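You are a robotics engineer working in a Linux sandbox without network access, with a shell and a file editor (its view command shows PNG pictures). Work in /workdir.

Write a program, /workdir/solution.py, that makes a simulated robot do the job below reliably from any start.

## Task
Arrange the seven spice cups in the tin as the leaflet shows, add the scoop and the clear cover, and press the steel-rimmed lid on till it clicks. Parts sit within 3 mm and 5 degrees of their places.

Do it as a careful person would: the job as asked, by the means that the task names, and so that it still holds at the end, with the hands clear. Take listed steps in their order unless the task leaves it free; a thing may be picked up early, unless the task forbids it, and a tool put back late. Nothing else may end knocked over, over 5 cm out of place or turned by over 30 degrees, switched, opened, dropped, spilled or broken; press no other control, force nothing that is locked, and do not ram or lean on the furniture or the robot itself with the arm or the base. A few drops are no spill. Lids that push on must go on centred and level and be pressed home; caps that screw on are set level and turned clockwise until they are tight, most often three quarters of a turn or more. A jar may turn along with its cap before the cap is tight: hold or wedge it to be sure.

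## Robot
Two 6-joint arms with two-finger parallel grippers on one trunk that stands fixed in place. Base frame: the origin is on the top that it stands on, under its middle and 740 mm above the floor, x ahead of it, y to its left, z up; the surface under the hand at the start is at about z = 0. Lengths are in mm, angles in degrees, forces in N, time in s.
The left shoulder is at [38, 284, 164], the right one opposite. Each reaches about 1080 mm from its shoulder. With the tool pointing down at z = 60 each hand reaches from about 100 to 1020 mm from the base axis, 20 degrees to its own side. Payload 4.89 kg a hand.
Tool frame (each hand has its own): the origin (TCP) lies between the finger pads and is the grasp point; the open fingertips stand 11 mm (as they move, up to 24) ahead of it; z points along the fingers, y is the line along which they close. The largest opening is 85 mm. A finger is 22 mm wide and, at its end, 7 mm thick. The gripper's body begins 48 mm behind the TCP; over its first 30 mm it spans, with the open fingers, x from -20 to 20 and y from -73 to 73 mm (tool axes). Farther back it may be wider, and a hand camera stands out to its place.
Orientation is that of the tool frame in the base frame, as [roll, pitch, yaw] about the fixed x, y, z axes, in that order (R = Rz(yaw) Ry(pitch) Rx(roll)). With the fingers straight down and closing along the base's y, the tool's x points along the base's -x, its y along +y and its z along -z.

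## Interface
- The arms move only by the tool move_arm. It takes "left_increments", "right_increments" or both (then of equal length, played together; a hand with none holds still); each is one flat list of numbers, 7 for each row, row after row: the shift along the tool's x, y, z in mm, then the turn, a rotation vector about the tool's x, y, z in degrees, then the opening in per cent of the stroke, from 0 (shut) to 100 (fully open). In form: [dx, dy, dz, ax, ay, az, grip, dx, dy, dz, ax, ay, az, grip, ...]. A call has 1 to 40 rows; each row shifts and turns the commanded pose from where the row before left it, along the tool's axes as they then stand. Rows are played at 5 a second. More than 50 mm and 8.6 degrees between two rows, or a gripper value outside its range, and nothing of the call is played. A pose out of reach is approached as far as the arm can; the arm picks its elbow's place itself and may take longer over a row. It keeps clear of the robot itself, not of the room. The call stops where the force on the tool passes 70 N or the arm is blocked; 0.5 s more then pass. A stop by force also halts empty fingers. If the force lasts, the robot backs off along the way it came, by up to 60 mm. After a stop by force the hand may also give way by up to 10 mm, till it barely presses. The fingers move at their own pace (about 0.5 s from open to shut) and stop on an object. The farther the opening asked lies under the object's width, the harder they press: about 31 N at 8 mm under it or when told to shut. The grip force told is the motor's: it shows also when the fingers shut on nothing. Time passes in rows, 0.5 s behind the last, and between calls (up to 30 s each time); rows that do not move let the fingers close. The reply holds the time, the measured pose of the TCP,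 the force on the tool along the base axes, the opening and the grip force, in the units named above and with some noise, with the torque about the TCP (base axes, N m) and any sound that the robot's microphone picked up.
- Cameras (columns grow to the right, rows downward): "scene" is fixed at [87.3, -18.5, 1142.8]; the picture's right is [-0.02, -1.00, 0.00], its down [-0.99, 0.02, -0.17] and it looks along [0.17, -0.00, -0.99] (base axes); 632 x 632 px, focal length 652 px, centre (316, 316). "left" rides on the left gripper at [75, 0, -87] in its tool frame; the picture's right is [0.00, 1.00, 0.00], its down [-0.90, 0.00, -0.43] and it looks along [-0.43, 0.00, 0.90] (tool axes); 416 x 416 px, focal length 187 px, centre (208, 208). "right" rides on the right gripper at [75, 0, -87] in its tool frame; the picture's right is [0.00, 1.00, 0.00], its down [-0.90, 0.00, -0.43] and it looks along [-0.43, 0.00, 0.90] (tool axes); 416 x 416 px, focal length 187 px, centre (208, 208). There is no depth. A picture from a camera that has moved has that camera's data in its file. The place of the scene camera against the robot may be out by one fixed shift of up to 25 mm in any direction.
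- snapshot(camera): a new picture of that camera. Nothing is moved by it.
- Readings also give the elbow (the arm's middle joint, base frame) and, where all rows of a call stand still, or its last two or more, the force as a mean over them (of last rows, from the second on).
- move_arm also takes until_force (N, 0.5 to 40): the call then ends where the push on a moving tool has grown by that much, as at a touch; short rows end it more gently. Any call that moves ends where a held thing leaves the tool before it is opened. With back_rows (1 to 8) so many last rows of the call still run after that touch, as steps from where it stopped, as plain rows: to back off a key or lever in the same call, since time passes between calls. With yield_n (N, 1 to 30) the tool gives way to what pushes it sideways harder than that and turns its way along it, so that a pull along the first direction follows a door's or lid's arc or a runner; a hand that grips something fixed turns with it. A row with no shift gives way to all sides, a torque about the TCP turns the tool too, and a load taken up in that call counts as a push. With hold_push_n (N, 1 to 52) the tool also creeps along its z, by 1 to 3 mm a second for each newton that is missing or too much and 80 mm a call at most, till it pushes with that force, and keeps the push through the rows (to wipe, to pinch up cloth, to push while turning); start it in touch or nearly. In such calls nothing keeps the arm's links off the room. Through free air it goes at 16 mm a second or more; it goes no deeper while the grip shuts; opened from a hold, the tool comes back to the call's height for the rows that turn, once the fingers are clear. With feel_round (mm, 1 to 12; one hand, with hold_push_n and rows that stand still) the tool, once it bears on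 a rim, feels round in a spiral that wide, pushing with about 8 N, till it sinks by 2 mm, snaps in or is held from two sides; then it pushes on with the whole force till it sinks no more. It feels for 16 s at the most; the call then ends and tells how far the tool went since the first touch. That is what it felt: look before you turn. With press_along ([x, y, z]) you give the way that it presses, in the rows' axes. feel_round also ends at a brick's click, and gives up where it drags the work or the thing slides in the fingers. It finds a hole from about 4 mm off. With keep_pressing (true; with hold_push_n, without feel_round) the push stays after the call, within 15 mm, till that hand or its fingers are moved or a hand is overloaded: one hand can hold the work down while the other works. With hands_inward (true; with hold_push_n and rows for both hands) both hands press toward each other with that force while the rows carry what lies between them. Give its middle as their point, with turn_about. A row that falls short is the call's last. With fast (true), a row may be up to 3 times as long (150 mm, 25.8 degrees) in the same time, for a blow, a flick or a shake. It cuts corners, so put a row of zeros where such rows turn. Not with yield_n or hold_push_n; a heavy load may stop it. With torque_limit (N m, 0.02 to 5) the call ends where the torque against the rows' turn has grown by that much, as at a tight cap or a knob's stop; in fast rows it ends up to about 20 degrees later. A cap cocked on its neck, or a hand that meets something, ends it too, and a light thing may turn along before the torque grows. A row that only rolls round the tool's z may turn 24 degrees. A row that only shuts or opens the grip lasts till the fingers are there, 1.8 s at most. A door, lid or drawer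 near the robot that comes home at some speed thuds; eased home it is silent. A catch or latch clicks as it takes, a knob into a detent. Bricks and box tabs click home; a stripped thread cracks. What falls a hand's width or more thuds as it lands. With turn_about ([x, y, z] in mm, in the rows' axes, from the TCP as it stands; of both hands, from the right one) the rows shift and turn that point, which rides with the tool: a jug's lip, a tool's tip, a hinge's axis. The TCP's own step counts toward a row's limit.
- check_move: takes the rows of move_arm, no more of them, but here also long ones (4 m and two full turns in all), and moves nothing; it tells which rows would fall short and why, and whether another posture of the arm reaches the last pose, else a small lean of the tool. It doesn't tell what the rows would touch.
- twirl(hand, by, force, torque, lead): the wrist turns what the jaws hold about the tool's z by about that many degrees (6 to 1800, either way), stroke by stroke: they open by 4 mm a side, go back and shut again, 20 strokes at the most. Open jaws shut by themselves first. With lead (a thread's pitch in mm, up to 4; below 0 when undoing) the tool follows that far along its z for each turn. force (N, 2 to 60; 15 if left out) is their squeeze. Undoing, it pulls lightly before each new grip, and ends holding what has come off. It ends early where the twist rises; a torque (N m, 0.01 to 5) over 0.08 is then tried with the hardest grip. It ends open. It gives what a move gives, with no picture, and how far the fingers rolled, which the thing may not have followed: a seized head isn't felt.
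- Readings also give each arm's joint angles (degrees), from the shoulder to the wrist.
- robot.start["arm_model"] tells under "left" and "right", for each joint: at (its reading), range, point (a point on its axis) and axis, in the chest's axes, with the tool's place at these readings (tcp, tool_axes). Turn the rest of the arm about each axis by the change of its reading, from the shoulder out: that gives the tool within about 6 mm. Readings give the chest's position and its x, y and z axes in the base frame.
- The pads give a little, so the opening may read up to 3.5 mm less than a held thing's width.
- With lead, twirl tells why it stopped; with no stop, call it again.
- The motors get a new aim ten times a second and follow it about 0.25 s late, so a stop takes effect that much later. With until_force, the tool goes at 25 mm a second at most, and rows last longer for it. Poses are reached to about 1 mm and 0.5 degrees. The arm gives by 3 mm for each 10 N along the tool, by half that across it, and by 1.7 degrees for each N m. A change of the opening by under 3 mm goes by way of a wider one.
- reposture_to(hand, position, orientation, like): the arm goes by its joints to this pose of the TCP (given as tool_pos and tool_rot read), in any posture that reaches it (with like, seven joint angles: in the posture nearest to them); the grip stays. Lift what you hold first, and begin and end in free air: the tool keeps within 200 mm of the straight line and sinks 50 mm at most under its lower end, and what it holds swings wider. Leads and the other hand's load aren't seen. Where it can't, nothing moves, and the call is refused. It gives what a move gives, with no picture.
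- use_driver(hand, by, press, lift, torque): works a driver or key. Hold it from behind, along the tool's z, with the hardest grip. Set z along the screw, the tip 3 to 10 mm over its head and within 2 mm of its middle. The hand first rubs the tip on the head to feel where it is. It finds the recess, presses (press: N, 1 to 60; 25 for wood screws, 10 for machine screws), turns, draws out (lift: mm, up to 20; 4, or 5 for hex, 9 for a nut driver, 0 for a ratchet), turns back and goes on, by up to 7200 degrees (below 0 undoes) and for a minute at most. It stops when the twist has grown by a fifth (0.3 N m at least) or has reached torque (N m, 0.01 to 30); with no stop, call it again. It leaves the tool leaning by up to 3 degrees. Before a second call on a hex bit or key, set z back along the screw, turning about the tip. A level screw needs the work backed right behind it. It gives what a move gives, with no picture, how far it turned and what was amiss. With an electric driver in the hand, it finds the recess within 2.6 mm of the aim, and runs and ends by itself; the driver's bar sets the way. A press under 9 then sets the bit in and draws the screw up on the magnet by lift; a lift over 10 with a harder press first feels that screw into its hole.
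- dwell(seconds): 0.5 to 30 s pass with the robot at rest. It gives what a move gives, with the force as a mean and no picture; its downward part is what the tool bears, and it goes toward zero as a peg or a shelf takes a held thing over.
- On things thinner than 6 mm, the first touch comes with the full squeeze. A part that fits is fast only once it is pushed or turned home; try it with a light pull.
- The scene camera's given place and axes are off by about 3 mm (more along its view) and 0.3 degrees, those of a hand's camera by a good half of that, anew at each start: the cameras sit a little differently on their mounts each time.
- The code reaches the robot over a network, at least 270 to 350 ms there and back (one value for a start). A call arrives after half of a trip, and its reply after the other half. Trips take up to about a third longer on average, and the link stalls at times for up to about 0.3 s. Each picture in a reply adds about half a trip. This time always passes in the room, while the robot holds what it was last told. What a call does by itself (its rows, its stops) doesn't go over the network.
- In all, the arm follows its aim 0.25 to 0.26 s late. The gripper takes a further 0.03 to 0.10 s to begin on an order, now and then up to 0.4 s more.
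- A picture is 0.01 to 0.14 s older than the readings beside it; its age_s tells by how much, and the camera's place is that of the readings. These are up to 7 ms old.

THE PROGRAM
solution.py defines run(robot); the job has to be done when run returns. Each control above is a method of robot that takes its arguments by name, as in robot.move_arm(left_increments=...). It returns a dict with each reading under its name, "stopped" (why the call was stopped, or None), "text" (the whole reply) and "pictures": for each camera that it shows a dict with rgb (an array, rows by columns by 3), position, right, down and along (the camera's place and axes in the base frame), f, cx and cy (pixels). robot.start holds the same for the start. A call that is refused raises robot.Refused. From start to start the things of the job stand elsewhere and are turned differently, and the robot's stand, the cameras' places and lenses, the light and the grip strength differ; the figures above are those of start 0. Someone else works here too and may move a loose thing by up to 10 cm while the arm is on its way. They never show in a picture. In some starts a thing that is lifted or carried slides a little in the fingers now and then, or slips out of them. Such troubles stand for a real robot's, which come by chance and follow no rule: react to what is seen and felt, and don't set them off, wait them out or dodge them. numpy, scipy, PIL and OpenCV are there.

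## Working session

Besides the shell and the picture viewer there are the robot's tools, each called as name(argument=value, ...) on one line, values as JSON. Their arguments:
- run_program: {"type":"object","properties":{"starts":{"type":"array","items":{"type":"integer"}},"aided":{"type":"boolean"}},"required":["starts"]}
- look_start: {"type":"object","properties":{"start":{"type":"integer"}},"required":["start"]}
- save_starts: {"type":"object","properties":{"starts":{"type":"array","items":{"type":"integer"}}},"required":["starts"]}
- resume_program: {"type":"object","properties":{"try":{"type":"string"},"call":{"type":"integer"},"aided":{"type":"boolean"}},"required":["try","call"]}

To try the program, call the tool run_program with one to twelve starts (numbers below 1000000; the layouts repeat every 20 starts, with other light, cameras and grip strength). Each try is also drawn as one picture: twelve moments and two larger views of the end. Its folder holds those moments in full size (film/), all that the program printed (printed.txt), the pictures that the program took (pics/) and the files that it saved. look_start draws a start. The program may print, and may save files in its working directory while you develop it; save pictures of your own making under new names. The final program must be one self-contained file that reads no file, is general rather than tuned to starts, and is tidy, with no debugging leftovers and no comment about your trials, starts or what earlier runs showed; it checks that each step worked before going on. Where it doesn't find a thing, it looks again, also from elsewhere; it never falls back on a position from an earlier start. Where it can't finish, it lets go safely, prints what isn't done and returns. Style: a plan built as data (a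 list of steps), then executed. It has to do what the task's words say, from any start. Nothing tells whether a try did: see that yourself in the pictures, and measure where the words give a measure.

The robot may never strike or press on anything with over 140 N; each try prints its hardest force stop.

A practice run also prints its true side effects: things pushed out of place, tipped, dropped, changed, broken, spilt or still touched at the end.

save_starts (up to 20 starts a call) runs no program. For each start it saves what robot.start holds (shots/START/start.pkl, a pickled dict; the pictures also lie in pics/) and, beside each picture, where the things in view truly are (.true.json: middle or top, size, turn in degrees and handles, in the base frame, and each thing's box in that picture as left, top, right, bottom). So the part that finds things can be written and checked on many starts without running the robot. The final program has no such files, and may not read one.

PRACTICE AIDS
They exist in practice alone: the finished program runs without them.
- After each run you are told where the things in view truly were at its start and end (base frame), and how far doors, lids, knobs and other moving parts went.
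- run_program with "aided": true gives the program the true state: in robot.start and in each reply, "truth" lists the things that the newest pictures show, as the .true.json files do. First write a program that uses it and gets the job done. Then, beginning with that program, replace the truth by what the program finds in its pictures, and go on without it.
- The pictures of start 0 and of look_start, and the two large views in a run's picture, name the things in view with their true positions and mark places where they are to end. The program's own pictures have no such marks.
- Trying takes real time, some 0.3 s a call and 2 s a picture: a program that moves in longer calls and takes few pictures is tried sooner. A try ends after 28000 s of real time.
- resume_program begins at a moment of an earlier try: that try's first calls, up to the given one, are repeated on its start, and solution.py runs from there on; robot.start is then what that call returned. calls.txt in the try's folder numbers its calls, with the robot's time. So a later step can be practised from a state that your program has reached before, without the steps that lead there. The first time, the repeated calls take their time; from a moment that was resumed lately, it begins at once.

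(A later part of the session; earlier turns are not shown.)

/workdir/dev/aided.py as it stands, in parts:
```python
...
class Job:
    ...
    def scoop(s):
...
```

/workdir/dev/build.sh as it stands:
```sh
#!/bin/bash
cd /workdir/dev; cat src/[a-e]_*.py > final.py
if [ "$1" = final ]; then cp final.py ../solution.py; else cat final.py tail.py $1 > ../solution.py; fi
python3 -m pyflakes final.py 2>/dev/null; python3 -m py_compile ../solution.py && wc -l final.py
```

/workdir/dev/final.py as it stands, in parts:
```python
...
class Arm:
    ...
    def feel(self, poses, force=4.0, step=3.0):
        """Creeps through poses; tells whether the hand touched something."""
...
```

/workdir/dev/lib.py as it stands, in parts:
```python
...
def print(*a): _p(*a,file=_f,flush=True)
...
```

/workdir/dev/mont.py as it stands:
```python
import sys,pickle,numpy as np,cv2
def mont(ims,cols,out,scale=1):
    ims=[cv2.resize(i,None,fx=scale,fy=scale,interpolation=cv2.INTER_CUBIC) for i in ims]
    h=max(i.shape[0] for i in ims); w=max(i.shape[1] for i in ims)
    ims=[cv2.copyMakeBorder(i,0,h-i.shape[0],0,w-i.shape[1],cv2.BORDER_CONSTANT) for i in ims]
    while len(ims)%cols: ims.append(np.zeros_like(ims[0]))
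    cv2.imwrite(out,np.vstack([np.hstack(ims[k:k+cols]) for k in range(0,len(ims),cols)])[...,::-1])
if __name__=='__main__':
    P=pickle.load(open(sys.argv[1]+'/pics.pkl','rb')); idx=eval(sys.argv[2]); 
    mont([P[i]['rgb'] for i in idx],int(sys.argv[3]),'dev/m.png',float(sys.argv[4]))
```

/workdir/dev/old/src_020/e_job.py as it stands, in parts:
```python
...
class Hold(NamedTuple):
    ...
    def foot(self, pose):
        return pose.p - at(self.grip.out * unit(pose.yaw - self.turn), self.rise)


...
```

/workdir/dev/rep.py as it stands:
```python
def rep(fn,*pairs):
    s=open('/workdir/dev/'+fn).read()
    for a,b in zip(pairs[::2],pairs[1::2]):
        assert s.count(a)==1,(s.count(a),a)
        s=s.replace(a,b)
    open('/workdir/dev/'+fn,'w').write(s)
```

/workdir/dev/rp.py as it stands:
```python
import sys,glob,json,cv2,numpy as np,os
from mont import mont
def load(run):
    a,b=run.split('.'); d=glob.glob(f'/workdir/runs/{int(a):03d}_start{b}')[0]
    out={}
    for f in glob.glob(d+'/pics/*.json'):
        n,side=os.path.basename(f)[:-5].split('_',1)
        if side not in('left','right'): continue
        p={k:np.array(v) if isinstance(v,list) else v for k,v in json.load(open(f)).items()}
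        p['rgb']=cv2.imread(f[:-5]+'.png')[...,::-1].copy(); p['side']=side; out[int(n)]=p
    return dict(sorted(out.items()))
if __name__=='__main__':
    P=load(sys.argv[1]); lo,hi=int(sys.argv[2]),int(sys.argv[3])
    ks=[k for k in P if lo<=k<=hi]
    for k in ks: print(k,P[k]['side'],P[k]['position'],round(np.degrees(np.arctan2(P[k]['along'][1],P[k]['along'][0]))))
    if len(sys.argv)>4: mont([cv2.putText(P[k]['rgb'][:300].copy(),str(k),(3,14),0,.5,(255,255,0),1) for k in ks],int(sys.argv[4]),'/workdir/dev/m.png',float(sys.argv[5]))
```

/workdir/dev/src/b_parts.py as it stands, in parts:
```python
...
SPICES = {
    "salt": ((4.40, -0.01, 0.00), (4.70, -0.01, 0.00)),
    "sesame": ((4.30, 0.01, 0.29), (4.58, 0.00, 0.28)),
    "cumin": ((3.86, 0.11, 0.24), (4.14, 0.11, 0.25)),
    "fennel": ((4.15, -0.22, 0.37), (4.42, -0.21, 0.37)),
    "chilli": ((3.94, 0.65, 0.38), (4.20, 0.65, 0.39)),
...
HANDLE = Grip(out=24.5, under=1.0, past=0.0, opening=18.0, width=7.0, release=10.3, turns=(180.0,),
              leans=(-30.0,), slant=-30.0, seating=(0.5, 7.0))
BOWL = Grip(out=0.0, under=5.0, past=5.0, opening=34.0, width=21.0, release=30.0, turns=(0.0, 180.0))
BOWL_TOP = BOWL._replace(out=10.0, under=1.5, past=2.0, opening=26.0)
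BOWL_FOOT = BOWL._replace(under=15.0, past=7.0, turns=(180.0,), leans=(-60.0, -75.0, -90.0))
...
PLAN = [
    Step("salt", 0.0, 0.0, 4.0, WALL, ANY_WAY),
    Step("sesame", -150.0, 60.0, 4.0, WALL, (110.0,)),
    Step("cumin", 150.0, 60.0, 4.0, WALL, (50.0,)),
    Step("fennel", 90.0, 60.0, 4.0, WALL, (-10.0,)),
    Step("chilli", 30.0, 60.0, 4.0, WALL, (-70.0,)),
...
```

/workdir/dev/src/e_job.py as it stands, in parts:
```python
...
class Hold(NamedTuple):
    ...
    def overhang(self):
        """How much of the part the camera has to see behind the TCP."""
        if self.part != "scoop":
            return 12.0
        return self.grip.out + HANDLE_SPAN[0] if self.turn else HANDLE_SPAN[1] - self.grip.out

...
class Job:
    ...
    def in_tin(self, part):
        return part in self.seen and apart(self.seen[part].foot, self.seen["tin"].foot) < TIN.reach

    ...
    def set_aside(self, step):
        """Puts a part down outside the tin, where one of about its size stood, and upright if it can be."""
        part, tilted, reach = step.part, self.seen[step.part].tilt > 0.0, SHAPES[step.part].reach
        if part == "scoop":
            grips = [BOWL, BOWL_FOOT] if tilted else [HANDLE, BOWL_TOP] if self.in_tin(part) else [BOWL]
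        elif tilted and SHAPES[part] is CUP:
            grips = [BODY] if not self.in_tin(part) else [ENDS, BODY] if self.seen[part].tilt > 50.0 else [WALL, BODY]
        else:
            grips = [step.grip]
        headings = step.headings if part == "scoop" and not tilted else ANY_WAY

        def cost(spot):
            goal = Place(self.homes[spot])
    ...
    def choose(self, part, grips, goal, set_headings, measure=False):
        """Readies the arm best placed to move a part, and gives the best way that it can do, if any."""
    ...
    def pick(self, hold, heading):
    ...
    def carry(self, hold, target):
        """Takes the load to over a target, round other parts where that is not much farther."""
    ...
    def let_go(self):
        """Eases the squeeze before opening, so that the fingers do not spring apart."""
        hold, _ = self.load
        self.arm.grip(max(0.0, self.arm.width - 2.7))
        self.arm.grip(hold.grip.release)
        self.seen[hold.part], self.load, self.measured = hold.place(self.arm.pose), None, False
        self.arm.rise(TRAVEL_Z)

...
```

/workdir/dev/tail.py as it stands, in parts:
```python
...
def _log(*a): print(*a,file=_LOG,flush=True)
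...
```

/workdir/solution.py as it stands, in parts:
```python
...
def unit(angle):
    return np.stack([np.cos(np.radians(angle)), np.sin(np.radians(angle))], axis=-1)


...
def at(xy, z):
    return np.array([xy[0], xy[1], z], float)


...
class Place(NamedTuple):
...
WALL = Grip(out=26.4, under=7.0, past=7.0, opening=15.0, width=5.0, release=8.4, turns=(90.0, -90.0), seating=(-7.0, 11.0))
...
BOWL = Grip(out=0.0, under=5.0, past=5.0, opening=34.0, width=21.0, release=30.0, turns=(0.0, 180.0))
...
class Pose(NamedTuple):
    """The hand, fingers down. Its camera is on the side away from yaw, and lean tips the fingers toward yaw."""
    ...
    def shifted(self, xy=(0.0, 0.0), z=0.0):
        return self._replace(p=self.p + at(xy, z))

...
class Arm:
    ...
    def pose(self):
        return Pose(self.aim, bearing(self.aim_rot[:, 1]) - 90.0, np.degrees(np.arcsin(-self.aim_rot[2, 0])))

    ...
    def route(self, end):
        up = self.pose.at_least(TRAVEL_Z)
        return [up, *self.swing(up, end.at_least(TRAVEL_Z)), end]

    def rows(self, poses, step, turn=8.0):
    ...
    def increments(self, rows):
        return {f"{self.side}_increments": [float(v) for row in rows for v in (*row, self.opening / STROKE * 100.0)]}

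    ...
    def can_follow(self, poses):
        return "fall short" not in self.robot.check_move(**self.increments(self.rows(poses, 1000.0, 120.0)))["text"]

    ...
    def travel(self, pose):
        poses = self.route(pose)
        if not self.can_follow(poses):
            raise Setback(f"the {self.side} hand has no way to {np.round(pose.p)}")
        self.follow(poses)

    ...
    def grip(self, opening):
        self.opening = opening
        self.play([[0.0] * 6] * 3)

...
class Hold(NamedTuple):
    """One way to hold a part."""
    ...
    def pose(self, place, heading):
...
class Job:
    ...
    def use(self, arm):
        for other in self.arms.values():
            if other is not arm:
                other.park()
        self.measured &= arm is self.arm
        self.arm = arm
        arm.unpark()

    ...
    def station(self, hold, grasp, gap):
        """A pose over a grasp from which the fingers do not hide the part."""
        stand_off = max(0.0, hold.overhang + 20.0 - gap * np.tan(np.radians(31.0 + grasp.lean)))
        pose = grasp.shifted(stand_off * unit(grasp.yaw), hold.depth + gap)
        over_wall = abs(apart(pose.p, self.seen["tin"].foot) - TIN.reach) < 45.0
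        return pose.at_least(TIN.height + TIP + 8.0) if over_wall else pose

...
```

```bash
cd /workdir/dev; cp -r src old/src_044; python3 rp.py 44.156 440 1400 | awk '{printf "%s | ",$0; if(NR%3==0)print ""}' | head -50; echo; awk '{printf "%s:%s:%s ",$1,int($2),substr($4,1,1)}' ../runs/044_start156/calls.txt | tr ' ' '\n' | sed -n 480,680p | tr '\n' ' '
```

```text
442 right [323.  130.7 236.4] -88 | 445 right [250.1  53.3 236.9] 2 | 448 right [328.6 -19.4 236.8] 92 | 
451 right [400.8  58.5 236.5] -178 | 458 right [ 72.1 240.7 214.8] 104 | 461 right [ 72.2 238.2 178. ] 104 | 
479 right [ -5.1 286.4 316.3] -21 | 482 right [ 50.6 185.5 316.3] 79 | 485 right [140.3 257.6 316.6] 178 | 
489 right [400.5  59.1 235.5] -178 | 492 right [329.4 -19.5 235.9] 93 | 495 right [250.5  52.2 236.4] 3 | 
498 right [322.9 131.  236.5] -88 | 506 left [401.6  67.3 238.3] -172 | 510 left [316.5 130.8 236.8] -82 | 
513 left [251.4  45.9 236.1] 7 | 516 left [336.3 -17.8 236.6] 97 | 578 left [400.8  68.6 236.5] -172 | 
581 left [316.  132.7 235.7] -82 | 585 left [251.6  47.  235.5] 8 | 588 left [336.5 -17.1 236.3] 97 | 
594 right [321.7 133.1 237.6] -87 | 597 right [250.5  53.3 237. ] 3 | 600 right [328.6 -18.5 236.7] 93 | 
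603 right [400.6  60.5 236.4] -177 | 612 left [400.8  66.7 236.8] -172 | 615 left [316.1 130.4 236.3] -82 | 
618 left [252.1  45.7 236.1] 8 | 621 left [337.  -18.3 236.2] 98 | 682 left [402.   67.1 238.3] -173 | 
685 left [317.1 131.6 236.5] -82 | 688 left [252.7  47.3 236.5] 8 | 691 left [337.6 -17.  236.6] 97 | 
697 right [322.4 132.4 236. ] -87 | 700 right [250.3  53.6 236.9] 3 | 703 right [328.7 -17.7 236.6] 93 | 
706 right [400.5  61.4 236.9] -177 | 715 left [401.3  67.  236.6] -173 | 718 left [316.9 131.1 236.3] -82 | 
721 left [252.4  46.9 235.9] 7 | 724 left [336.7 -18.  236.4] 97 | 785 left [337.2 -15.9 236.8] 97 | 
788 left [252.8  48.  236.6] 8 | 791 left [316.9 132.6 236.9] -82 | 795 left [401.5  68.3 236.5] -172 | 
801 right [323.  131.9 237. ] -87 | 804 right [251.4  53.3 237. ] 3 | 807 right [329.6 -17.9 237.2] 92 | 
810 right [401.3  59.5 237.2] -178 | 818 left [400.8  65.6 236.5] -173 | 821 left [316.3 130.4 236.3] -82 | 
824 left [251.7  46.7 236.7] 8 | 827 left [335.5 -17.7 236.1] 97 | 888 left [401.6  68.9 237.3] -173 | 
891 left [317.6 131.9 237.3] -82 | 894 left [252.8  48.1 237.1] 8 | 898 left [337.4 -16.7 236.5] 97 | 
905 right [322.6 131.4 238.5] -88 | 908 right [251.4  53.3 236.3] 3 | 911 right [329.4 -19.1 236.7] 92 | 
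914 right [401.5  59.2 236.6] -178 | 923 left [401.1  66.7 235.1] -173 | 926 left [317.2 132.1 236.3] -83 | 
929 left [251.5  47.6 237.2] 8 | 932 left [335.4 -17.7 236.5] 97 | 992 left [401.7  67.  235.8] -173 | 
995 left [316.8 132.  235.7] -82 | 998 left [252.7  47.4 236.7] 8 | 1001 left [337.  -17.  236.2] 98 | 
1007 right [323.9 132.3 235.3] -88 | 1010 right [251.4  53.3 235.8] 2 | 1013 right [330.1 -18.5 236.4] 92 | 
1016 right [401.4  59.2 236.3] -178 | 1025 left [335.2 -18.8 237.4] 97 | 1028 left [251.4  47.2 236.7] 8 | 
1031 left [316.7 130.4 237.2] -83 | 1034 left [399.8  65.5 236.6] -173 | 1093 left [334.7 -16.3 236.8] 96 | 
1096 left [251.4  48.2 237. ] 8 | 1099 left [316.4 132.7 236.9] -83 | 1102 left [400.6  66.9 236.9] -173 | 
1109 right [322.4 131.1 235.2] -87 | 1112 right [250.1  53.8 236.4] 2 | 1115 right [328.8 -18.  235.8] 92 | 
1118 right [400.7  60.5 236.1] -178 | 1127 left [400.1  66.7 236.9] -173 | 1130 left [316.9 132.3 236.8] -83 | 
1133 left [251.4  48.3 236.6] 8 | 1136 left [336.2 -17.7 236.7] 97 | 1195 left [337.  -16.8 236.3] 97 | 
1198 left [252.8  47.4 236.4] 8 | 1201 left [317.7 130.9 236.6] -82 | 1204 left [401.6  66.3 236.6] -173 | 
1211 right [321.7 132.6 235.5] -87 | 1214 right [249.4  52.7 236.1] 3 | 1217 right [328.3 -18.5 236.7] 93 | 
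1220 right [400.   60.2 236.8] -177 | 1228 left [335.  -18.1 238. ] 97 | 1231 left [250.6  47.4 236.8] 7 | 
1234 left [316.1 129.9 237.5] -82 | 1237 left [400.1  65.7 237.2] -173 | 1298 left [335.4 -16.4 235.8] 97 | 
1301 left [251.6  49.3 236.1] 7 | 1304 left [316.9 133.3 236. ] -82 | 1307 left [400.4  67.6 236.8] -173 | 
1314 right [401.9  59.1 237.8] -178 | 1317 right [329.9 -18.9 237.7] 93 | 1320 right [251.5  52.8 237.2] 2 | 
1324 right [323.9 130.8 238. ] -88 | 1332 left [399.5  68.1 235.6] -173 | 1335 left [315.4 130.6 236.3] -83 | 
1338 left [251.2  46.5 235.9] 7 | 1341 left [335.8 -18.6 236.3] 98 | 
480:915:c 481:922:m 482:929:m 483:929:c 484:930:c 485:937:m 486:943:m 487:944:c 488:944:c 489:951:m 490:958:m 491:958:c 492:958:c 493:966:m 494:967:m 495:973:m 496:974:c 497:974:c 498:974:c 499:975:c 500:982:m 501:989:m 502:989:c 503:989:c 504:996:m 505:1003:m 506:1003:c 507:1004:c 508:1011:m 509:1017:m 510:1018:c 511:1018:c 512:1025:m 513:1032:m 514:1032:c 515:1033:c 516:1040:m 517:1047:m 518:1047:c 519:1047:c 520:1048:m 521:1050:m 522:1050:c 523:1055:m 524:1055:s 525:1056:c 526:1060:m 527:1061:s 528:1061:c 529:1065:m 530:1066:s 531:1066:c 532:1070:m 533:1071:s 534:1080:m 535:1082:m 536:1088:m 537:1089:c 538:1094:m 539:1094:s 540:1095:c 541:1099:m 542:1099:s 543:1100:c 544:1104:m 545:1104:s 546:1105:c 547:1109:m 548:1109:s 549:1110:c 550:1110:c 551:1119:m 552:1121:m 553:1128:m 554:1128:c 555:1133:m 556:1134:s 557:1134:c 558:1138:m 559:1139:s 560:1139:c 561:1143:m 562:1144:s 563:1144:c 564:1148:m 565:1149:s 566:1149:c 567:1150:c 568:1159:m 569:1160:m 570:1167:m 571:1167:c 572:1168:c 573:1175:m 574:1182:m 575:1182:c 576:1182:c 577:1189:m 578:1196:m 579:1196:c 580:1197:c 581:1204:m 582:1211:m 583:1211:c 584:1211:c 585:1218:m 586:1225:m 587:1225:c 588:1226:c 589:1233:m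 590:1239:m 591:1240:c 592:1240:c 593:1247:m 594:1254:m 595:1254:c 596:1255:c 597:1255:c 598:1255:c 599:1262:m 600:1269:m 601:1269:c 602:1270:c 603:1277:m 604:1284:m 605:1284:c 606:1284:c 607:1291:m 608:1298:m 609:1298:c 610:1299:c 611:1306:m 612:1313:m 613:1313:c 614:1313:c 615:1320:m 616:1327:m 617:1327:c 618:1328:c 619:1329:m 620:1330:m 621:1330:c 622:1335:m 623:1336:s 624:1336:c 625:1340:m 626:1341:s 627:1341:c 628:1345:m 629:1346:s 630:1346:c 631:1350:m 632:1350:s 633:1360:m 634:1361:m 635:1368:m 636:1368:c 637:1374:m 638:1374:s 639:1375:c 640:1379:m 641:1379:s 642:1380:c 643:1384:m 644:1384:s 645:1385:c 646:1389:m 647:1389:s 648:1390:c 649:1390:c 650:1399:m 651:1401:m 652:1407:m 653:1408:c 654:1413:m 655:1413:s 656:1414:c 657:1418:m 658:1418:s 659:1419:c 660:1423:m 661:1423:s 662:1424:c 663:1428:m 664:1428:s 665:1429:c 666:1430:c 667:1438:m 668:1440:m 669:1447:m 670:1447:c 671:1447:c 672:1454:m 673:1461:m 674:1461:c 675:1462:c 676:1469:m 677:1476:m 678:1476:c 679:1476:c 680:1483:m 
```

```bash
cd /workdir/dev; python3 rp.py 44.156 458 486 3 1.3
```

```text
458 right [ 72.1 240.7 214.8] 104
461 right [ 72.2 238.2 178. ] 104
479 right [ -5.1 286.4 316.3] -21
482 right [ 50.6 185.5 316.3] 79
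485 right [140.3 257.6 316.6] 178
```

View /workdir/dev/m.png

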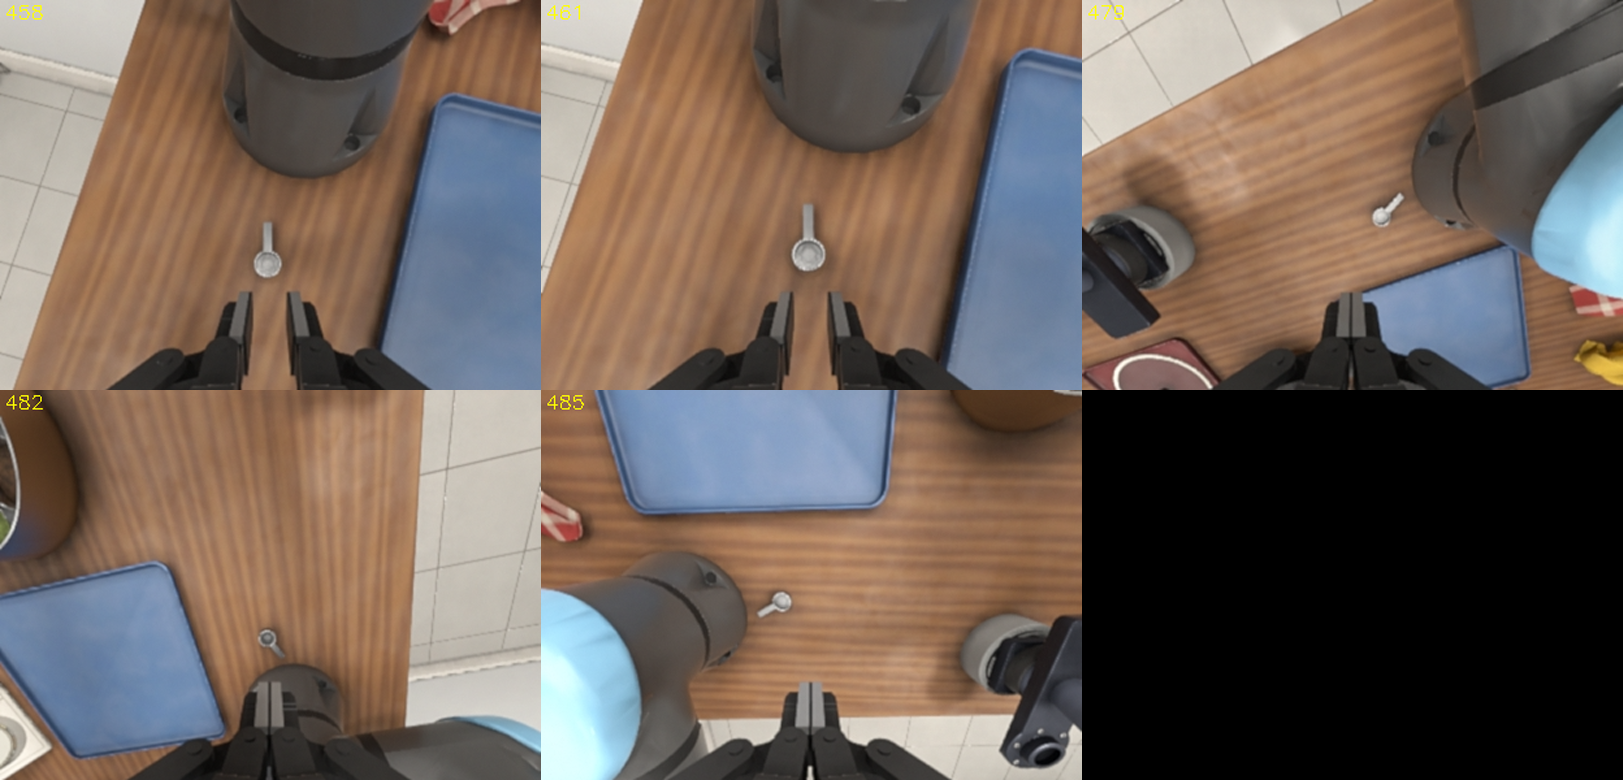

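```bash
cd /workdir/dev; cat > x_reach.py <<'E'

def run(robot):
    job=Job(robot); arm=job.arms["right"]; job.use(arm); job.seen['tin']=Place(at((324,58),0))
    arm.travel(Pose(at((250,0),200),0.))
    base=job.arms['left'].base
    def ok(hold,place,h):
        g=hold.pose(place,h); arm.opening=hold.grip.opening
        return ''.join('+' if arm.can_follow(arm.route(p.shifted(z=-3.))) else '-' for p in (job.station(hold,g,65.),g))
    for d in (125.,105.):
        for h in (117.,30.):
            p=Place(at(base+d*unit(-83.),0),h)
            print('scoop',d,h,*[f"t{t:.0f}l{l:.0f}:{ok(Hold('scoop',BOWL,t,l),p,h)}" for t,l in ((0,0),(0,15),(0,28),(180,0),(180,-15),(180,-30))])
    g=Hold('scoop',BOWL,0.,0.).pose(Place(at(base+125*unit(-83.),0)),117.)
    print(robot.check_move(**arm.increments(arm.rows(arm.route(g),1000.,120.)))['text'][:600])
    for d in (150.,130.,112.):
        p=Place(at(base+d*unit(-83.),0))
        print('cup',d,*[f"h{h}t{t:.0f}l{l}:{ok(Hold('salt',WALL,t,l),p,h)}" for h,t,l in ((-83,90,0),(-83,-90,0),(-40,90,0),(-130,-90,0),(-40,90,15),(-130,-90,15),(7,90,25))])
E
cat src/[a-e]_*.py x_reach.py > ../solution.py; python3 -m py_compile ../solution.py; cat x_stage.py | head -30
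```

```text
# ======== test: small changes of the opening
PLAN[:]=[PLAN[7]]
def _run(robot):
    job=Job(robot); job.get_acquainted(); arm=job.arm
    def one(o,move=.3):
        t=arm.reply['clock']; arm.opening=o; arm.play([[0,0,move,0,0,0]]); arm.aim=arm.aim+move*arm.aim_rot[:,2]
        return f"{o}:w{arm.width}/f{arm.reply[arm.side+'_grip_force']}/{arm.reply['clock']-t:.2f}s"
    for seq in ((0,2,4,6.5,9.4,12.6,10,20,22,19.5,30,29),):
        print('moving',*[one(o,.3*(-1)**k) for k,o in enumerate(seq)]); print('still',*[one(o,0.) for o in seq])
    for seq in ((2,),(3.2,),(4,),(5.5,),(6.4,),(3.2,6.3),(5.5,),(4.5,),(5.5,),(5.,)):
        job.seen['scoop']=job.seen['scoop']; job.lost.discard('scoop')
        try:
            hold,h,_=job.choose('scoop',[HANDLE],job.seen['scoop'],(job.seen['scoop'].heading,),False); arm=job.arm
            job.pick(hold,h); arm.follow([arm.pose.shifted(z=7.)],3.); w0=arm.width
            r=[one(o,0.) for o in seq]; arm.grip(seq[-1]); w1=arm.width; arm.look(); z=_S['truth']['spice scoop']['centre'][2]
            print(w0,*r,w1,'z',z)
            arm.follow([arm.pose.shifted(z=-6.)],3.); arm.grip(14.); job.load=None; arm.rise(110.)
        except Setback as e: print(e); job.recover(); job.search('scoop')
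```

run_program(starts=[156], aided=true)

```text
start 156: the program ran to its end; ended at 49 s after 95 calls; force stops 0; side effects: none; picture: runs/045_start156/film.png
truly, at the start (base frame, mm): round spice tin middle [324.0, 58.0, 36.0], turned -95.0 degrees; salt cup middle [399.0, 226.0, 25.0], turned 90.0 degrees; turmeric cup middle [221.0, 315.0, 25.0], turned 90.0 degrees; mustard seed cup middle [399.0, 404.0, 25.0], turned 90.0 degrees; chilli cup middle [221.0, 226.0, 25.0], turned 90.0 degrees; fennel cup middle [163.0, 116.0, 21.0], turned 95.0 degrees; cumin cup middle [399.0, 315.0, 25.0], turned 90.0 degrees; sesame cup middle [310.0, 404.0, 25.0], turned 90.0 degrees; spice scoop middle [62.0, 273.0, 8.0], turned 105.0 degrees; clear inner cover middle [237.0, -177.0, 15.0], turned 90.0 degrees; steel-rimmed lid middle [445.0, -178.0, 23.0], turned 90.0 degrees; spice tin leaflet middle [579.0, 216.0, 133.0], turned -88.0 degrees; red checked cloth middle [252.0, 620.0, 24.0]; yellow dishcloth middle [440.0, 606.0, 18.0]; long maroon tray middle [345.0, -177.0, 7.0], turned -90.0 degrees; square blue tray middle [310.0, 315.0, 7.0], turned -90.0 degrees
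truly, at the end (base frame, mm): round spice tin middle [324.0, 58.0, 36.0], turned -95.0 degrees; salt cup middle [399.0, 226.0, 25.0], turned 90.0 degrees; turmeric cup middle [221.0, 315.0, 25.0], turned 90.0 degrees; mustard seed cup middle [399.0, 404.0, 25.0], turned 90.0 degrees; chilli cup middle [221.0, 226.0, 25.0], turned 90.0 degrees; fennel cup middle [163.0, 116.0, 21.0], turned 95.0 degrees; cumin cup middle [399.0, 315.0, 25.0], turned 90.0 degrees; sesame cup middle [310.0, 404.0, 25.0], turned 90.0 degrees; spice scoop middle [62.0, 273.0, 8.0], turned 105.0 degrees; clear inner cover middle [237.0, -177.0, 15.0], turned 90.0 degrees; steel-rimmed lid middle [445.0, -178.0, 23.0], turned 90.0 degrees; long maroon tray middle [345.0, -177.0, 7.0], turned -90.0 degrees; square blue tray middle [310.0, 315.0, 7.0], turned -90.0 degrees; spice tin leaflet middle [579.0, 216.0, 133.0], turned -88.0 degrees
scoop 125.0 117.0 t0l0:-- t0l15:++ t0l28:++ t180l0:-- t180l-15:+- t180l-30:++
scoop 125.0 30.0 t0l0:-- t0l15:-- t0l28:+- t180l0:-- t180l-15:+- t180l-30:+-
scoop 105.0 117.0 t0l0:-- t0l15:+- t0l28:++ t180l0:-- t180l-15:-- t180l-30:+-
scoop 105.0 30.0 t0l0:-- t0l15:-- t0l28:-- t180l0:-- t180l-15:-- t180l-30:+-
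right hand would fall short: row 10 (row 10: the arm would meet the other arm; short by 103.0 mm and 0.0 degrees; no clear posture reaches the last pose from here; it does with the tool turned by [7.0, -13.0, 0.0] degrees about the base axes)
cup 150.0 h-83t90l0:++ h-83t-90l0:++ h-40t90l0:++ h-130t-90l0:++ h-40t90l15:++ h-130t-90l15:++ h7t90l25:++
cup 130.0 h-83t90l0:++ h-83t-90l0:++ h-40t90l0:++ h-130t-90l0:++ h-40t90l15:++ h-130t-90l15:++ h7t90l25:++
cup 112.0 h-83t90l0:-- h-83t-90l0:-- h-40t90l0:+- h-130t-90l0:+- h-40t90l15:++ h-130t-90l15:++ h7t90l25:++
```

```bash
cd /workdir/dev; python3 - <<'E'
from rep import rep
rep('src/b_parts.py', """BOWL_TOP = BOWL""", """# Next to the other arm's base, only a leaning hand gets at the scoop.
BOWL_ASLANT = BOWL._replace(past=3.0, turns=(0.0, 25.0, -25.0, 180.0, 155.0, -155.0), leans=(15.0, 28.0, -30.0))
BOWL_TOP = BOWL""")
rep('src/e_job.py', """[HANDLE, BOWL_TOP] if self.in_tin(part) else [BOWL]""", """[HANDLE, BOWL_TOP] if self.in_tin(part) else [BOWL, BOWL_ASLANT]""",
"""HANDLE_SPAN[0] if self.turn else""", """HANDLE_SPAN[0] if abs(self.turn) > 90.0 else""")
E
awk '{printf "%s:%s:%s ",$1,int($2),substr($4,1,1)}' ../runs/044_start156/calls.txt | tr ' ' '\n' | sed -n 385,450p | tr '\n' ' '
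cat > x_res.py <<'E'

# ======== test: go on with the cups already in the tin
_init=Job.__init__
def _i(job,robot):
    _init(job,robot); job.arms['left'].parked=True
    job.homes={s:np.array(p,float) for s,p in zip(SPICES,[(399,226,4),(310,404,4),(399,315,4),(163,116,0),(221,226,4),(399,404,4),(221,315,4)])}
Job.__init__=_i
_perform=Job.perform; _cases=[(125.,-83.,30.),(112.,-70.,75.),(120.,-60.,-100.),(125.,-83.,170.)]
def _p(job,step):
    if step.part=='scoop' and _cases and 'scoop' not in job.lost and not job.seen['scoop'].tilt and job.stopovers and job.seen['scoop'].foot[0]>150:
        d,a,h=_cases.pop(0); goal=Place(at(job.arms['left'].base+d*unit(a),0.))
        ch=job.choose('scoop',[BOWL,BOWL_ASLANT],goal,[h]); print('CASE',d,a,h,ch and (ch[0].turn,ch[0].lean)); _log('CASE',d,a,h)
        job.tries['scoop']=0; job.stopovers[0]=1
        if ch:
            hold,ph,sh=ch; job.pick(hold,ph); job.carry(hold,hold.pose(goal,sh)); job.arm.feel([hold.pose(goal,sh).shifted(z=z) for z in (30.,-8.)]); job.let_go()
            job.lost.add('scoop'); job.stopovers.clear()
        return
    return _perform(job,step)
Job.perform=_p
del PLAN[8:]
E
./build.sh x_res.py
```

```text
385:717:m 386:719:m 387:722:m 388:723:m 389:725:m 390:727:m 391:729:m 392:729:c 393:734:m 394:735:s 395:735:c 396:739:m 397:740:s 398:740:c 399:744:m 400:745:s 401:745:c 402:749:m 403:750:s 404:751:c 405:751:c 406:751:c 407:752:c 408:761:m 409:762:m 410:762:s 411:763:c 412:765:m 413:766:s 414:771:m 415:773:m 416:775:m 417:776:m 418:778:m 419:780:m 420:781:c 421:782:m 422:783:m 423:785:m 424:787:m 425:788:m 426:789:m 427:790:m 428:790:c 429:795:m 430:795:s 431:796:c 432:801:m 433:801:s 434:802:c 435:807:m 436:807:s 437:808:c 438:813:m 439:813:s 440:813:c 441:817:m 442:818:s 443:818:c 444:822:m 445:823:s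 446:823:c 447:827:m 448:828:s 449:829:c 450:829:c 1253 final.py
```

resume_program(try="044_start156", call=427, aided=true)

```text
start 156: the program ran to its end; ended at 1719 s after 575 calls; force stops 0; side effects: none; picture: runs/046_start156/film.png
truly, at the start (base frame, mm): round spice tin middle [324.0, 58.0, 36.0], turned -95.0 degrees; salt cup middle [399.0, 226.0, 25.0], turned 90.0 degrees; turmeric cup middle [221.0, 315.0, 25.0], turned 90.0 degrees; mustard seed cup middle [399.0, 404.0, 25.0], turned 90.0 degrees; chilli cup middle [221.0, 226.0, 25.0], turned 90.0 degrees; fennel cup middle [163.0, 116.0, 21.0], turned 95.0 degrees; cumin cup middle [399.0, 315.0, 25.0], turned 90.0 degrees; sesame cup middle [310.0, 404.0, 25.0], turned 90.0 degrees; spice scoop middle [62.0, 273.0, 8.0], turned 105.0 degrees; clear inner cover middle [237.0, -177.0, 15.0], turned 90.0 degrees; steel-rimmed lid middle [445.0, -178.0, 23.0], turned 90.0 degrees; spice tin leaflet middle [579.0, 216.0, 133.0], turned -88.0 degrees; red checked cloth middle [252.0, 620.0, 24.0]; yellow dishcloth middle [440.0, 606.0, 18.0]; long maroon tray middle [345.0, -177.0, 7.0], turned -90.0 degrees; square blue tray middle [310.0, 315.0, 7.0], turned -90.0 degrees
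truly, at the end (base frame, mm): round spice tin middle [326.0, 56.0, 36.0], turned -94.0 degrees; salt cup middle [326.0, 56.0, 25.0], turned 75.0 degrees; turmeric cup middle [326.0, -4.0, 25.0], turned 102.0 degrees; mustard seed cup middle [379.0, 28.0, 25.0], turned 40.0 degrees; chilli cup middle [378.0, 87.0, 25.0], turned 55.0 degrees; fennel cup middle [324.0, 117.0, 25.0], turned 114.0 degrees; cumin cup middle [274.0, 85.0, 25.0], turned -165.0 degrees; sesame cup middle [274.0, 26.0, 25.0], turned -51.0 degrees; spice scoop middle [326.0, 54.0, 36.0], turned -88.0 degrees; clear inner cover middle [237.0, -177.0, 15.0], turned 90.0 degrees; steel-rimmed lid middle [445.0, -178.0, 23.0], turned 90.0 degrees; spice tin leaflet middle [579.0, 216.0, 133.0], turned -88.0 degrees; long maroon tray middle [345.0, -177.0, 7.0], turned -90.0 degrees; square blue tray middle [310.0, 315.0, 7.0], turned -90.0 degrees
aside scoop
scoop: the right hand did not get where it was sent
aside scoop
CASE 125.0 -83.0 30.0 (25.0, 28.0)
scoop: it is not where it was
CASE 112.0 -70.0 75.0 (25.0, 15.0)
scoop: stopped in row 1 (right hand): the held thing left the tool
aside scoop
CASE 120.0 -60.0 -100.0 (-155.0, 15.0)
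aside scoop
scoop: the right hand did not get where it was sent
aside scoop
CASE 125.0 -83.0 170.0 (155.0, -30.0)
scoop: it is no longer in the fingers
The tin is filled and its lid has clicked home.
```

```bash
cd /workdir/runs/046_start156; awk '/^STEP scoop/{p=1} p' log.txt | grep -v -E "see (salt|sesa|cumi|fenn|chil|must|turm|tin)|rec 4|ERR|circle_tin| r 16 .* 1(49|50|51)\.| l 16 " | cut -c1-175 | head -150
```

```text
STEP scoop 1
  cannot right Pose(p=array([ 69.7, 307.3,  31.8]), yaw=np.float64(297.0), lean=np.float64(-30.0))
  m 908.8 r 44  [ -67.8 -146.4  690.6] 89.6 w 0.0 F [-0.1, 0.3, 0.1] 
  m 915.5 l 29  [377.6 102.1 299.3] -28.5 w 0.1 F [1.1, 0.3, 1.2] 
  m 921.1 l 22  [324.9  55.3 150.5] -157.3 w 0.1 F [-0.4, 0.3, -0.1] 
  mount left [2.47, -0.07, -1.96, 0.03, 0.08, 0.04]
  m 940.0 l 10  [325.3  55.4 150.1] -262.3 w 0.1 F [0.1, -0.1, 0.5] 
  cannot left Pose(p=array([ 69.7, 307.3,  31.8]), yaw=np.float64(297.0), lean=np.float64(-30.0))
  choice left None
ASIDE scoop Place(foot=array([ 75.4, 296.2,  -1. ]), heading=np.float64(117.0), up=array([0., 0., 1.]))
  m 967.3 l 44  [-66.3 146.8 690.9] -89.8 w 0.1 F [0.1, -0.3, -0.1] 
  m 973.9 r 29  [ 377.9 -102.1  301.2] 28.5 w 0.0 F [0.6, 0.2, -0.6] 
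  cannot right Pose(p=array([ 75.4, 296.2, 101. ]), yaw=np.float64(297.0), lean=np.float64(0.0))
  cannot right Pose(p=array([ 68.6, 309.5, 101. ]), yaw=np.float64(117.0), lean=np.float64(0.0))
  cannot right Pose(p=array([ 71.1, 299.5, 100.3]), yaw=np.float64(-38.0), lean=np.float64(15.0))
  choice right [  0.  25.  15. 117. -90.]
  m 982.2 r 23  [ 81.4 292.3 102.5] -218.2 w 33.8 F [0.2, 0.2, -0.3] 
  pic 27 approach pick scoop
    rec 1 scoo 0.68 h0.45 rest 0.35
    see scoop [ 75.1 295.5  -0.7] 116.0 err [-0.3 -0.9 -0.7]
  cannot right Pose(p=array([ 57.5, 309.7,  63.6]), yaw=np.float64(141.0), lean=np.float64(15.0))
  m 984.6 r 1 {'until_force': 4.0} [ 82.4 290.6 103.1] -219.3 w 33.8 F [-0.1, -0.2, -0.3] 
  m 989.5 r 21 {'until_force': 4.0} [ 81.4 291.2  51.3] -219.3 w 33.8 F [-0.1, 0.6, 0.2]  right hand out of reach, approached as far as the arm can=row 20 (row 20: the arm wou
SETBACK the right hand did not get where it was sent
  m 991.4 r 5  [ 81.6 290.3  71. ] -219.3 w 33.8 F [-0.5, -0.1, 0.0] 
  m 993.6 r 7  [ 81.4 290.5 150.5] -219.3 w 33.8 F [0.2, 0.2, -0.6] 
STEP scoop 2
STEP scoop 3
  cannot right Pose(p=array([ 69.7, 306.7,  32.1]), yaw=np.float64(296.0), lean=np.float64(-30.0))
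  m 1025.5 r 44  [ -64.7 -147.5  691.7] -269.9 w 0.0 F [-0.2, -0.7, -0.5] 
  m 1032.2 l 29  [377.6 101.7 301.3] -28.3 w 0.1 F [-0.6, -0.1, -0.2] 
  m 1037.8 l 22  [325.7  55.4 150.2] -262.4 w 0.1 F [0.6, 0.3, -0.2] 
  cannot left Pose(p=array([ 69.7, 306.7,  32.1]), yaw=np.float64(296.0), lean=np.float64(-30.0))
  choice left None
ASIDE scoop Place(foot=array([ 75.1, 295.5,  -0.7]), heading=np.float64(116.0), up=array([0., 0., 1.]))
  m 1065.2 l 44  [-66.  148.2 691.6] -89.6 w 0.1 F [0.0, -0.6, 0.8] 
  m 1071.9 r 29  [ 378.  -101.6  300.8] 28.7 w 0.0 F [0.0, 0.6, -0.6] 
  cannot right Pose(p=array([ 75.1, 295.5, 101.3]), yaw=np.float64(296.0), lean=np.float64(0.0))
  cannot right Pose(p=array([ 68.6, 308.9, 101.3]), yaw=np.float64(116.0), lean=np.float64(0.0))
  cannot right Pose(p=array([ 70.9, 298.9, 100.6]), yaw=np.float64(-39.0), lean=np.float64(15.0))
  cannot right Pose(p=array([ 72.8, 300.3, 100.6]), yaw=np.float64(296.0), lean=np.float64(15.0))
  choice right [  0.   0.  15. 116. -90.]
  m 1080.0 r 20  [ 76.2 289.6 102.8] -244.1 w 34.1 F [0.4, -0.4, 0.2] 
  pic 36 approach pick scoop
    rec 1 scoo 0.68 h0.49 rest 0.33
    see scoop [ 75.3 294.9  -0.1] 117.0 err [-0.1 -1.4 -0.1]
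  cannot right Pose(p=array([ 65. , 315.1,  64.1]), yaw=np.float64(117.0), lean=np.float64(15.0))
  m 1082.5 r 2 {'until_force': 4.0} [ 78.5 287.4 102.9] -242.8 w 34.1 F [0.0, -0.3, 0.3] 
  m 1087.6 r 21 {'until_force': 4.0} [ 78.6 285.8  42.4] -242.9 w 34.1 F [-0.7, 0.6, -0.4] 
  m 1089.5 r 5 {'until_force': 4.0} [ 77.8 288.9  30.7] -242.9 w 34.1 F [-0.5, -0.1, 0.7] 
  m 1091.2 r 3  [ 77.9 288.9  31.1] -242.9 w 22.0 F [-0.3, 0.4, 0.7] 
  m 1093.1 r 5  [ 77.7 288.3  49.9] -242.9 w 22.0 F [0.5, 0.6, 0.7] 
  m 1095.2 r 6  [ 77.7 289.2 119.1] -242.9 w 22.0 F [0.6, 0.3, -0.5] 
  m 1104.0 r 38  [162.8 122.2 120. ] -89.6 w 22.0 F [-0.4, -0.4, -0.6] 
  m 1108.8 r 20 {'until_force': 4.0} [163.4 120.2  62.7] -89.6 w 22.0 F [-0.7, -0.1, -0.5] 
  m 1112.2 r 13 {'until_force': 4.0} [163.4 120.7  31. ] -89.6 w 22.0 F [0.3, 0.4, 1.3] stopped in row 12 (right hand): TOUCH's li
  m 1113.6 r 3  [163.4 120.7  31. ] -89.6 w 22.0 F [0.3, -0.4, 0.6] 
  m 1115.3 r 3  [163.4 120.7  31. ] -89.6 w 30.5 F [0.3, 0.1, -0.4] 
  m 1117.2 r 5  [163.4 120.6  50.3] -89.6 w 30.5 F [-0.4, -0.2, -0.6] 
  m 1119.8 r 9  [162.9 120.8 150.6] -89.6 w 30.5 F [0.0, -0.1, 0.4] 
  cannot right Pose(p=array([ 75.2, 295.8,  27. ]), yaw=210.0, lean=np.float64(0.0))
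  cannot right Pose(p=array([ 75.2, 295.8,  27. ]), yaw=30.0, lean=np.float64(0.0))
  cannot right Pose(p=array([ 80.6, 296.3,  28.3]), yaw=185.0, lean=np.float64(15.0))
  cannot right Pose(p=array([ 72.1, 291.4,  28.3]), yaw=55.0, lean=np.float64(15.0))
  cannot right Pose(p=array([ 79.9, 298.5,  28.3]), yaw=210.0, lean=np.float64(15.0))
  cannot right Pose(p=array([ 70.5, 293.1,  28.3]), yaw=30.0, lean=np.float64(15.0))
  cannot right Pose(p=array([ 78.4, 300.3,  28.3]), yaw=-125.0, lean=np.float64(15.0))
  cannot right Pose(p=array([165.3, 120.8, 101. ]), yaw=-115.00000000000001, lean=np.float64(15.0))
  cannot right Pose(p=array([ 85.1, 296.7,  26.5]), yaw=185.0, lean=np.float64(28.0))
  choice right [  0.  25.  28. -90.  30.]
CASE 125.0 -83.0 30.0
  m 1133.6 r 11  [159.5 124.3 102.8] -64.8 w 34.4 F [-0.2, 0.1, -0.9] 
    T spice scoop [164.0, 101.0, 8.0] -89.0 0
  pic 37 approach pick scoop
    rec 1 scoo 0.61 h0.54 rest 0.32
    see scoop [163.4 111.7  -1.4] 270.5 err [-0.4 -1.3 -1.4]
  m 1137.5 r 9 {'until_force': 4.0} [164.9 110.2  60.8] -64.4 w 34.4 F [0.5, 0.4, -0.4] 
  pic 38 approach pick scoop
    rec 1 scoop MISSING rest 0.50
SETBACK it is not where it was
  m 1140.3 r 5  [164.8 109.6  81. ] -64.3 w 34.4 F [0.5, 0.2, 0.1] 
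  m 1142.4 r 6  [164.4 109.1 150.1] -64.3 w 34.4 F [0.4, 0.0, 0.4] 
STEP scoop 1
  m 1145.8 r 10  [163.2 111.8 229.7] -34.6 w 0.0 F [0.5, -0.5, -0.4] 
  pic 39 views_from search scoop
  m 1152.0 r 22  [163.4 111.9 229.6] 65.7 w 0.0 F [0.7, -0.1, 1.2] 
  pic 40 views_from search scoop
  m 1158.2 r 22  [163.2 112.3 229.7] -194.2 w 0.0 F [0.2, -0.8, -0.2] 
  pic 41 views_from search scoop
    rec 3 scoo 0.68 h0.82 rest 0.31
    see scoop [163.1 112.4   2.9] 271.0 err [-0.7 -0.6  2.9]
  m 1162.6 r 10  [328.3  58.6 149.8] -177.5 w 0.0 F [-0.4, -0.1, -0.3] 
  cannot right Pose(p=array([ 98.3, 314.7,  27. ]), yaw=75.0, lean=np.float64(0.0))
  cannot right Pose(p=array([ 98.3, 314.7,  27. ]), yaw=255.0, lean=np.float64(0.0))
  choice right [  0.  25.  15. 271.  75.]
CASE 112.0 -70.0 75.0
  m 1185.3 r 10  [160.3 115.4 107.5] -63.5 w 34.1 F [-0.2, -1.3, -0.4] 
  pic 46 approach pick scoop
    rec 1 scoo 0.70 h0.67 rest 0.31
    see scoop [163.2 112.5  -0.5] 270.5 err [-0.6 -0.5 -0.5]
  m 1189.7 r 11 {'until_force': 4.0} [172.4  91.9  63.4] -64.0 w 34.1 F [0.4, -0.2, -0.4] 
  pic 47 approach pick scoop
    rec 1 scoo 0.73 h0.64 rest 0.33
    see scoop [163.3 112.8  -0.6] 270.5 err [-0.5 -0.2 -0.6]
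    see scoop [163.2 112.7  -0.4] 270.5 err [-0.6 -0.3 -0.4]
  m 1193.8 r 11 {'until_force': 4.0} [159.  119.6  62.6] -63.9 w 34.1 F [0.9, 0.3, 0.0] 
  m 1196.0 r 7 {'until_force': 4.0} [159.2 120.1  42.6] -64.0 w 34.1 F [0.0, -0.9, 0.2] 
  m 1197.8 r 5 {'until_force': 4.0} [160.9 117.7  30.5] -64.0 w 34.1 F [0.7, -0.6, 0.7] 
  m 1199.5 r 3  [160.8 117.7  30.8] -63.9 w 20.4 F [0.0, 0.3, 0.4] 
  m 1201.6 r 5  [160.5 117.8  51.1] -64.0 w 20.4 F [0.1, -0.5, -0.5] 
  m 1203.7 r 6  [160.4 117.7 119.3] -63.9 w 20.4 F [-0.2, 0.2, -0.3] 
  m 1210.1 r 26  [ 97.9 308.7 118.8] -259.7 w 20.4 F [0.5, -0.1, -0.3] 
  m 1213.3 r 20 {'until_force': 4.0} [ 98.2 309.   89.4] -259.8 w 20.4 F [-0.2, 0.2, -0.3] stopped in row 12 (right hand): TOUCH's li
  m 1214.7 r 3  [ 98.2 309.   89.4] -259.9 w 20.4 F [-0.4, 0.2, 0.8] 
  m 1216.4 r 3  [ 98.2 309.   89.4] -259.4 w 29.8 F [0.6, -1.1, 1.1] 
  m 1218.3 r 5  [ 97.8 309.  109.5] -259.3 w 29.8 F [-0.1, -0.6, 0.5] 
  m 1219.9 r 4  [ 97.8 309.5 149.9] -259.4 w 29.8 F [0.0, 0.1, 0.9] 
STEP scoop 1
  m 1225.8 r 22  [ 98.2 315.4 229.9] -22.6 w 0.0 F [0.4, -0.4, 0.1] 
    T spice scoop [127.0, 265.0, 8.0] -146.0 0
  pic 48 views_from search scoop
  m 1232.1 r 22  [ 98.1 315.3 229.8] 77.5 w 0.0 F [-0.1, 0.4, -0.4] 
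  pic 49 views_from search scoop
  m 1238.2 r 22  [ 98.3 314.5 230. ] -182.4 w 0.0 F [-0.8, -1.0, 1.2] 
  pic 50 views_from search scoop
    rec 3 scoo 0.63 h0.86 rest 0.34
    see scoop [135.9 271.4   1.9] 214.5 err [-1.  -0.4  1.9]
STEP scoop 2
  choice right [ 24.5 180.  -30.  214.5 -89. ]
  m 1266.9 r 23  [170.6 294.6 103.6] 35.2 w 17.8 F [0.9, 0.5, 0.7] 
  pic 55 approach pick scoop
    rec 1 scoo 0.76 h0.78 rest 0.28
    see scoop [136.1 271.2   3.5] 213.5 err [-0.9 -0.5  3.5]
  m 1270.7 r 8 {'until_force': 4.0} [172.2 295.1  64.8] 34.3 w 17.8 F [-0.3, 0.4, 0.0] 
  pic 56 approach pick scoop
    rec 1 scoo 0.78 h0.80 rest 0.24
    see scoop [136.1 271.3   1. ] 214.0 err [-0.8 -0.5  1. ]
    see scoop [136.1 271.2   1.6] 214.0 err [-0.9 -0.5  1.6]
  m 1276.1 r 18 {'until_force': 4.0} [127.4 265.2  65.3] 34.2 w 17.8 F [-0.4, 1.4, -0.3] 
  m 1278.6 r 8 {'until_force': 4.0} [127.4 264.9  41.9] 34.3 w 17.8 F [-0.4, -0.3, 0.1] 
  m 1279.9 r 2 {'until_force': 4.0} [126.  264.3  37.9] 34.3 w 17.8 F [0.0, -0.1, 0.1] 
  m 1281.5 r 3  [126.2 264.5  37.1] 34.6 w 6.8 F [-0.8, 0.8, 0.5] 
  m 1283.4 r 5  [126.3 263.8  57.3] 34.6 w 6.8 F [0.0, 0.6, 0.6] 
  m 1285.5 r 6  [125.9 265.  123.4] 34.5 w 0.1 F [0.3, 0.0, 0.1] 
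  m 1287.0 r 14  [125.7 264.8 124.5] 34.5 w 0.1 F [0.2, 0.3, 0.2] stopped in row 1 (right hand): the held thing left the tool; the commanded pose is now the measured one
SETBACK stopped in row 1 (right hand): the held thing left the tool
  m 1288.5 r 3  [125.7 264.8 124.5] 34.5 w 0.1 F [-0.6, 0.7, -0.6] 
  m 1290.2 r 3  [125.8 264.8 124.4] 34.5 w 9.9 F [0.2, -0.6, 0.1] 
  m 1292.0 r 5  [125.9 264.9 144.5] 34.5 w 9.9 F [-0.2, -0.2, 0.1] 
  m 1293.1 r 1  [125.6 264.3 150. ] 34.4 w 9.9 F [0.2, -0.3, 0.2] 
```

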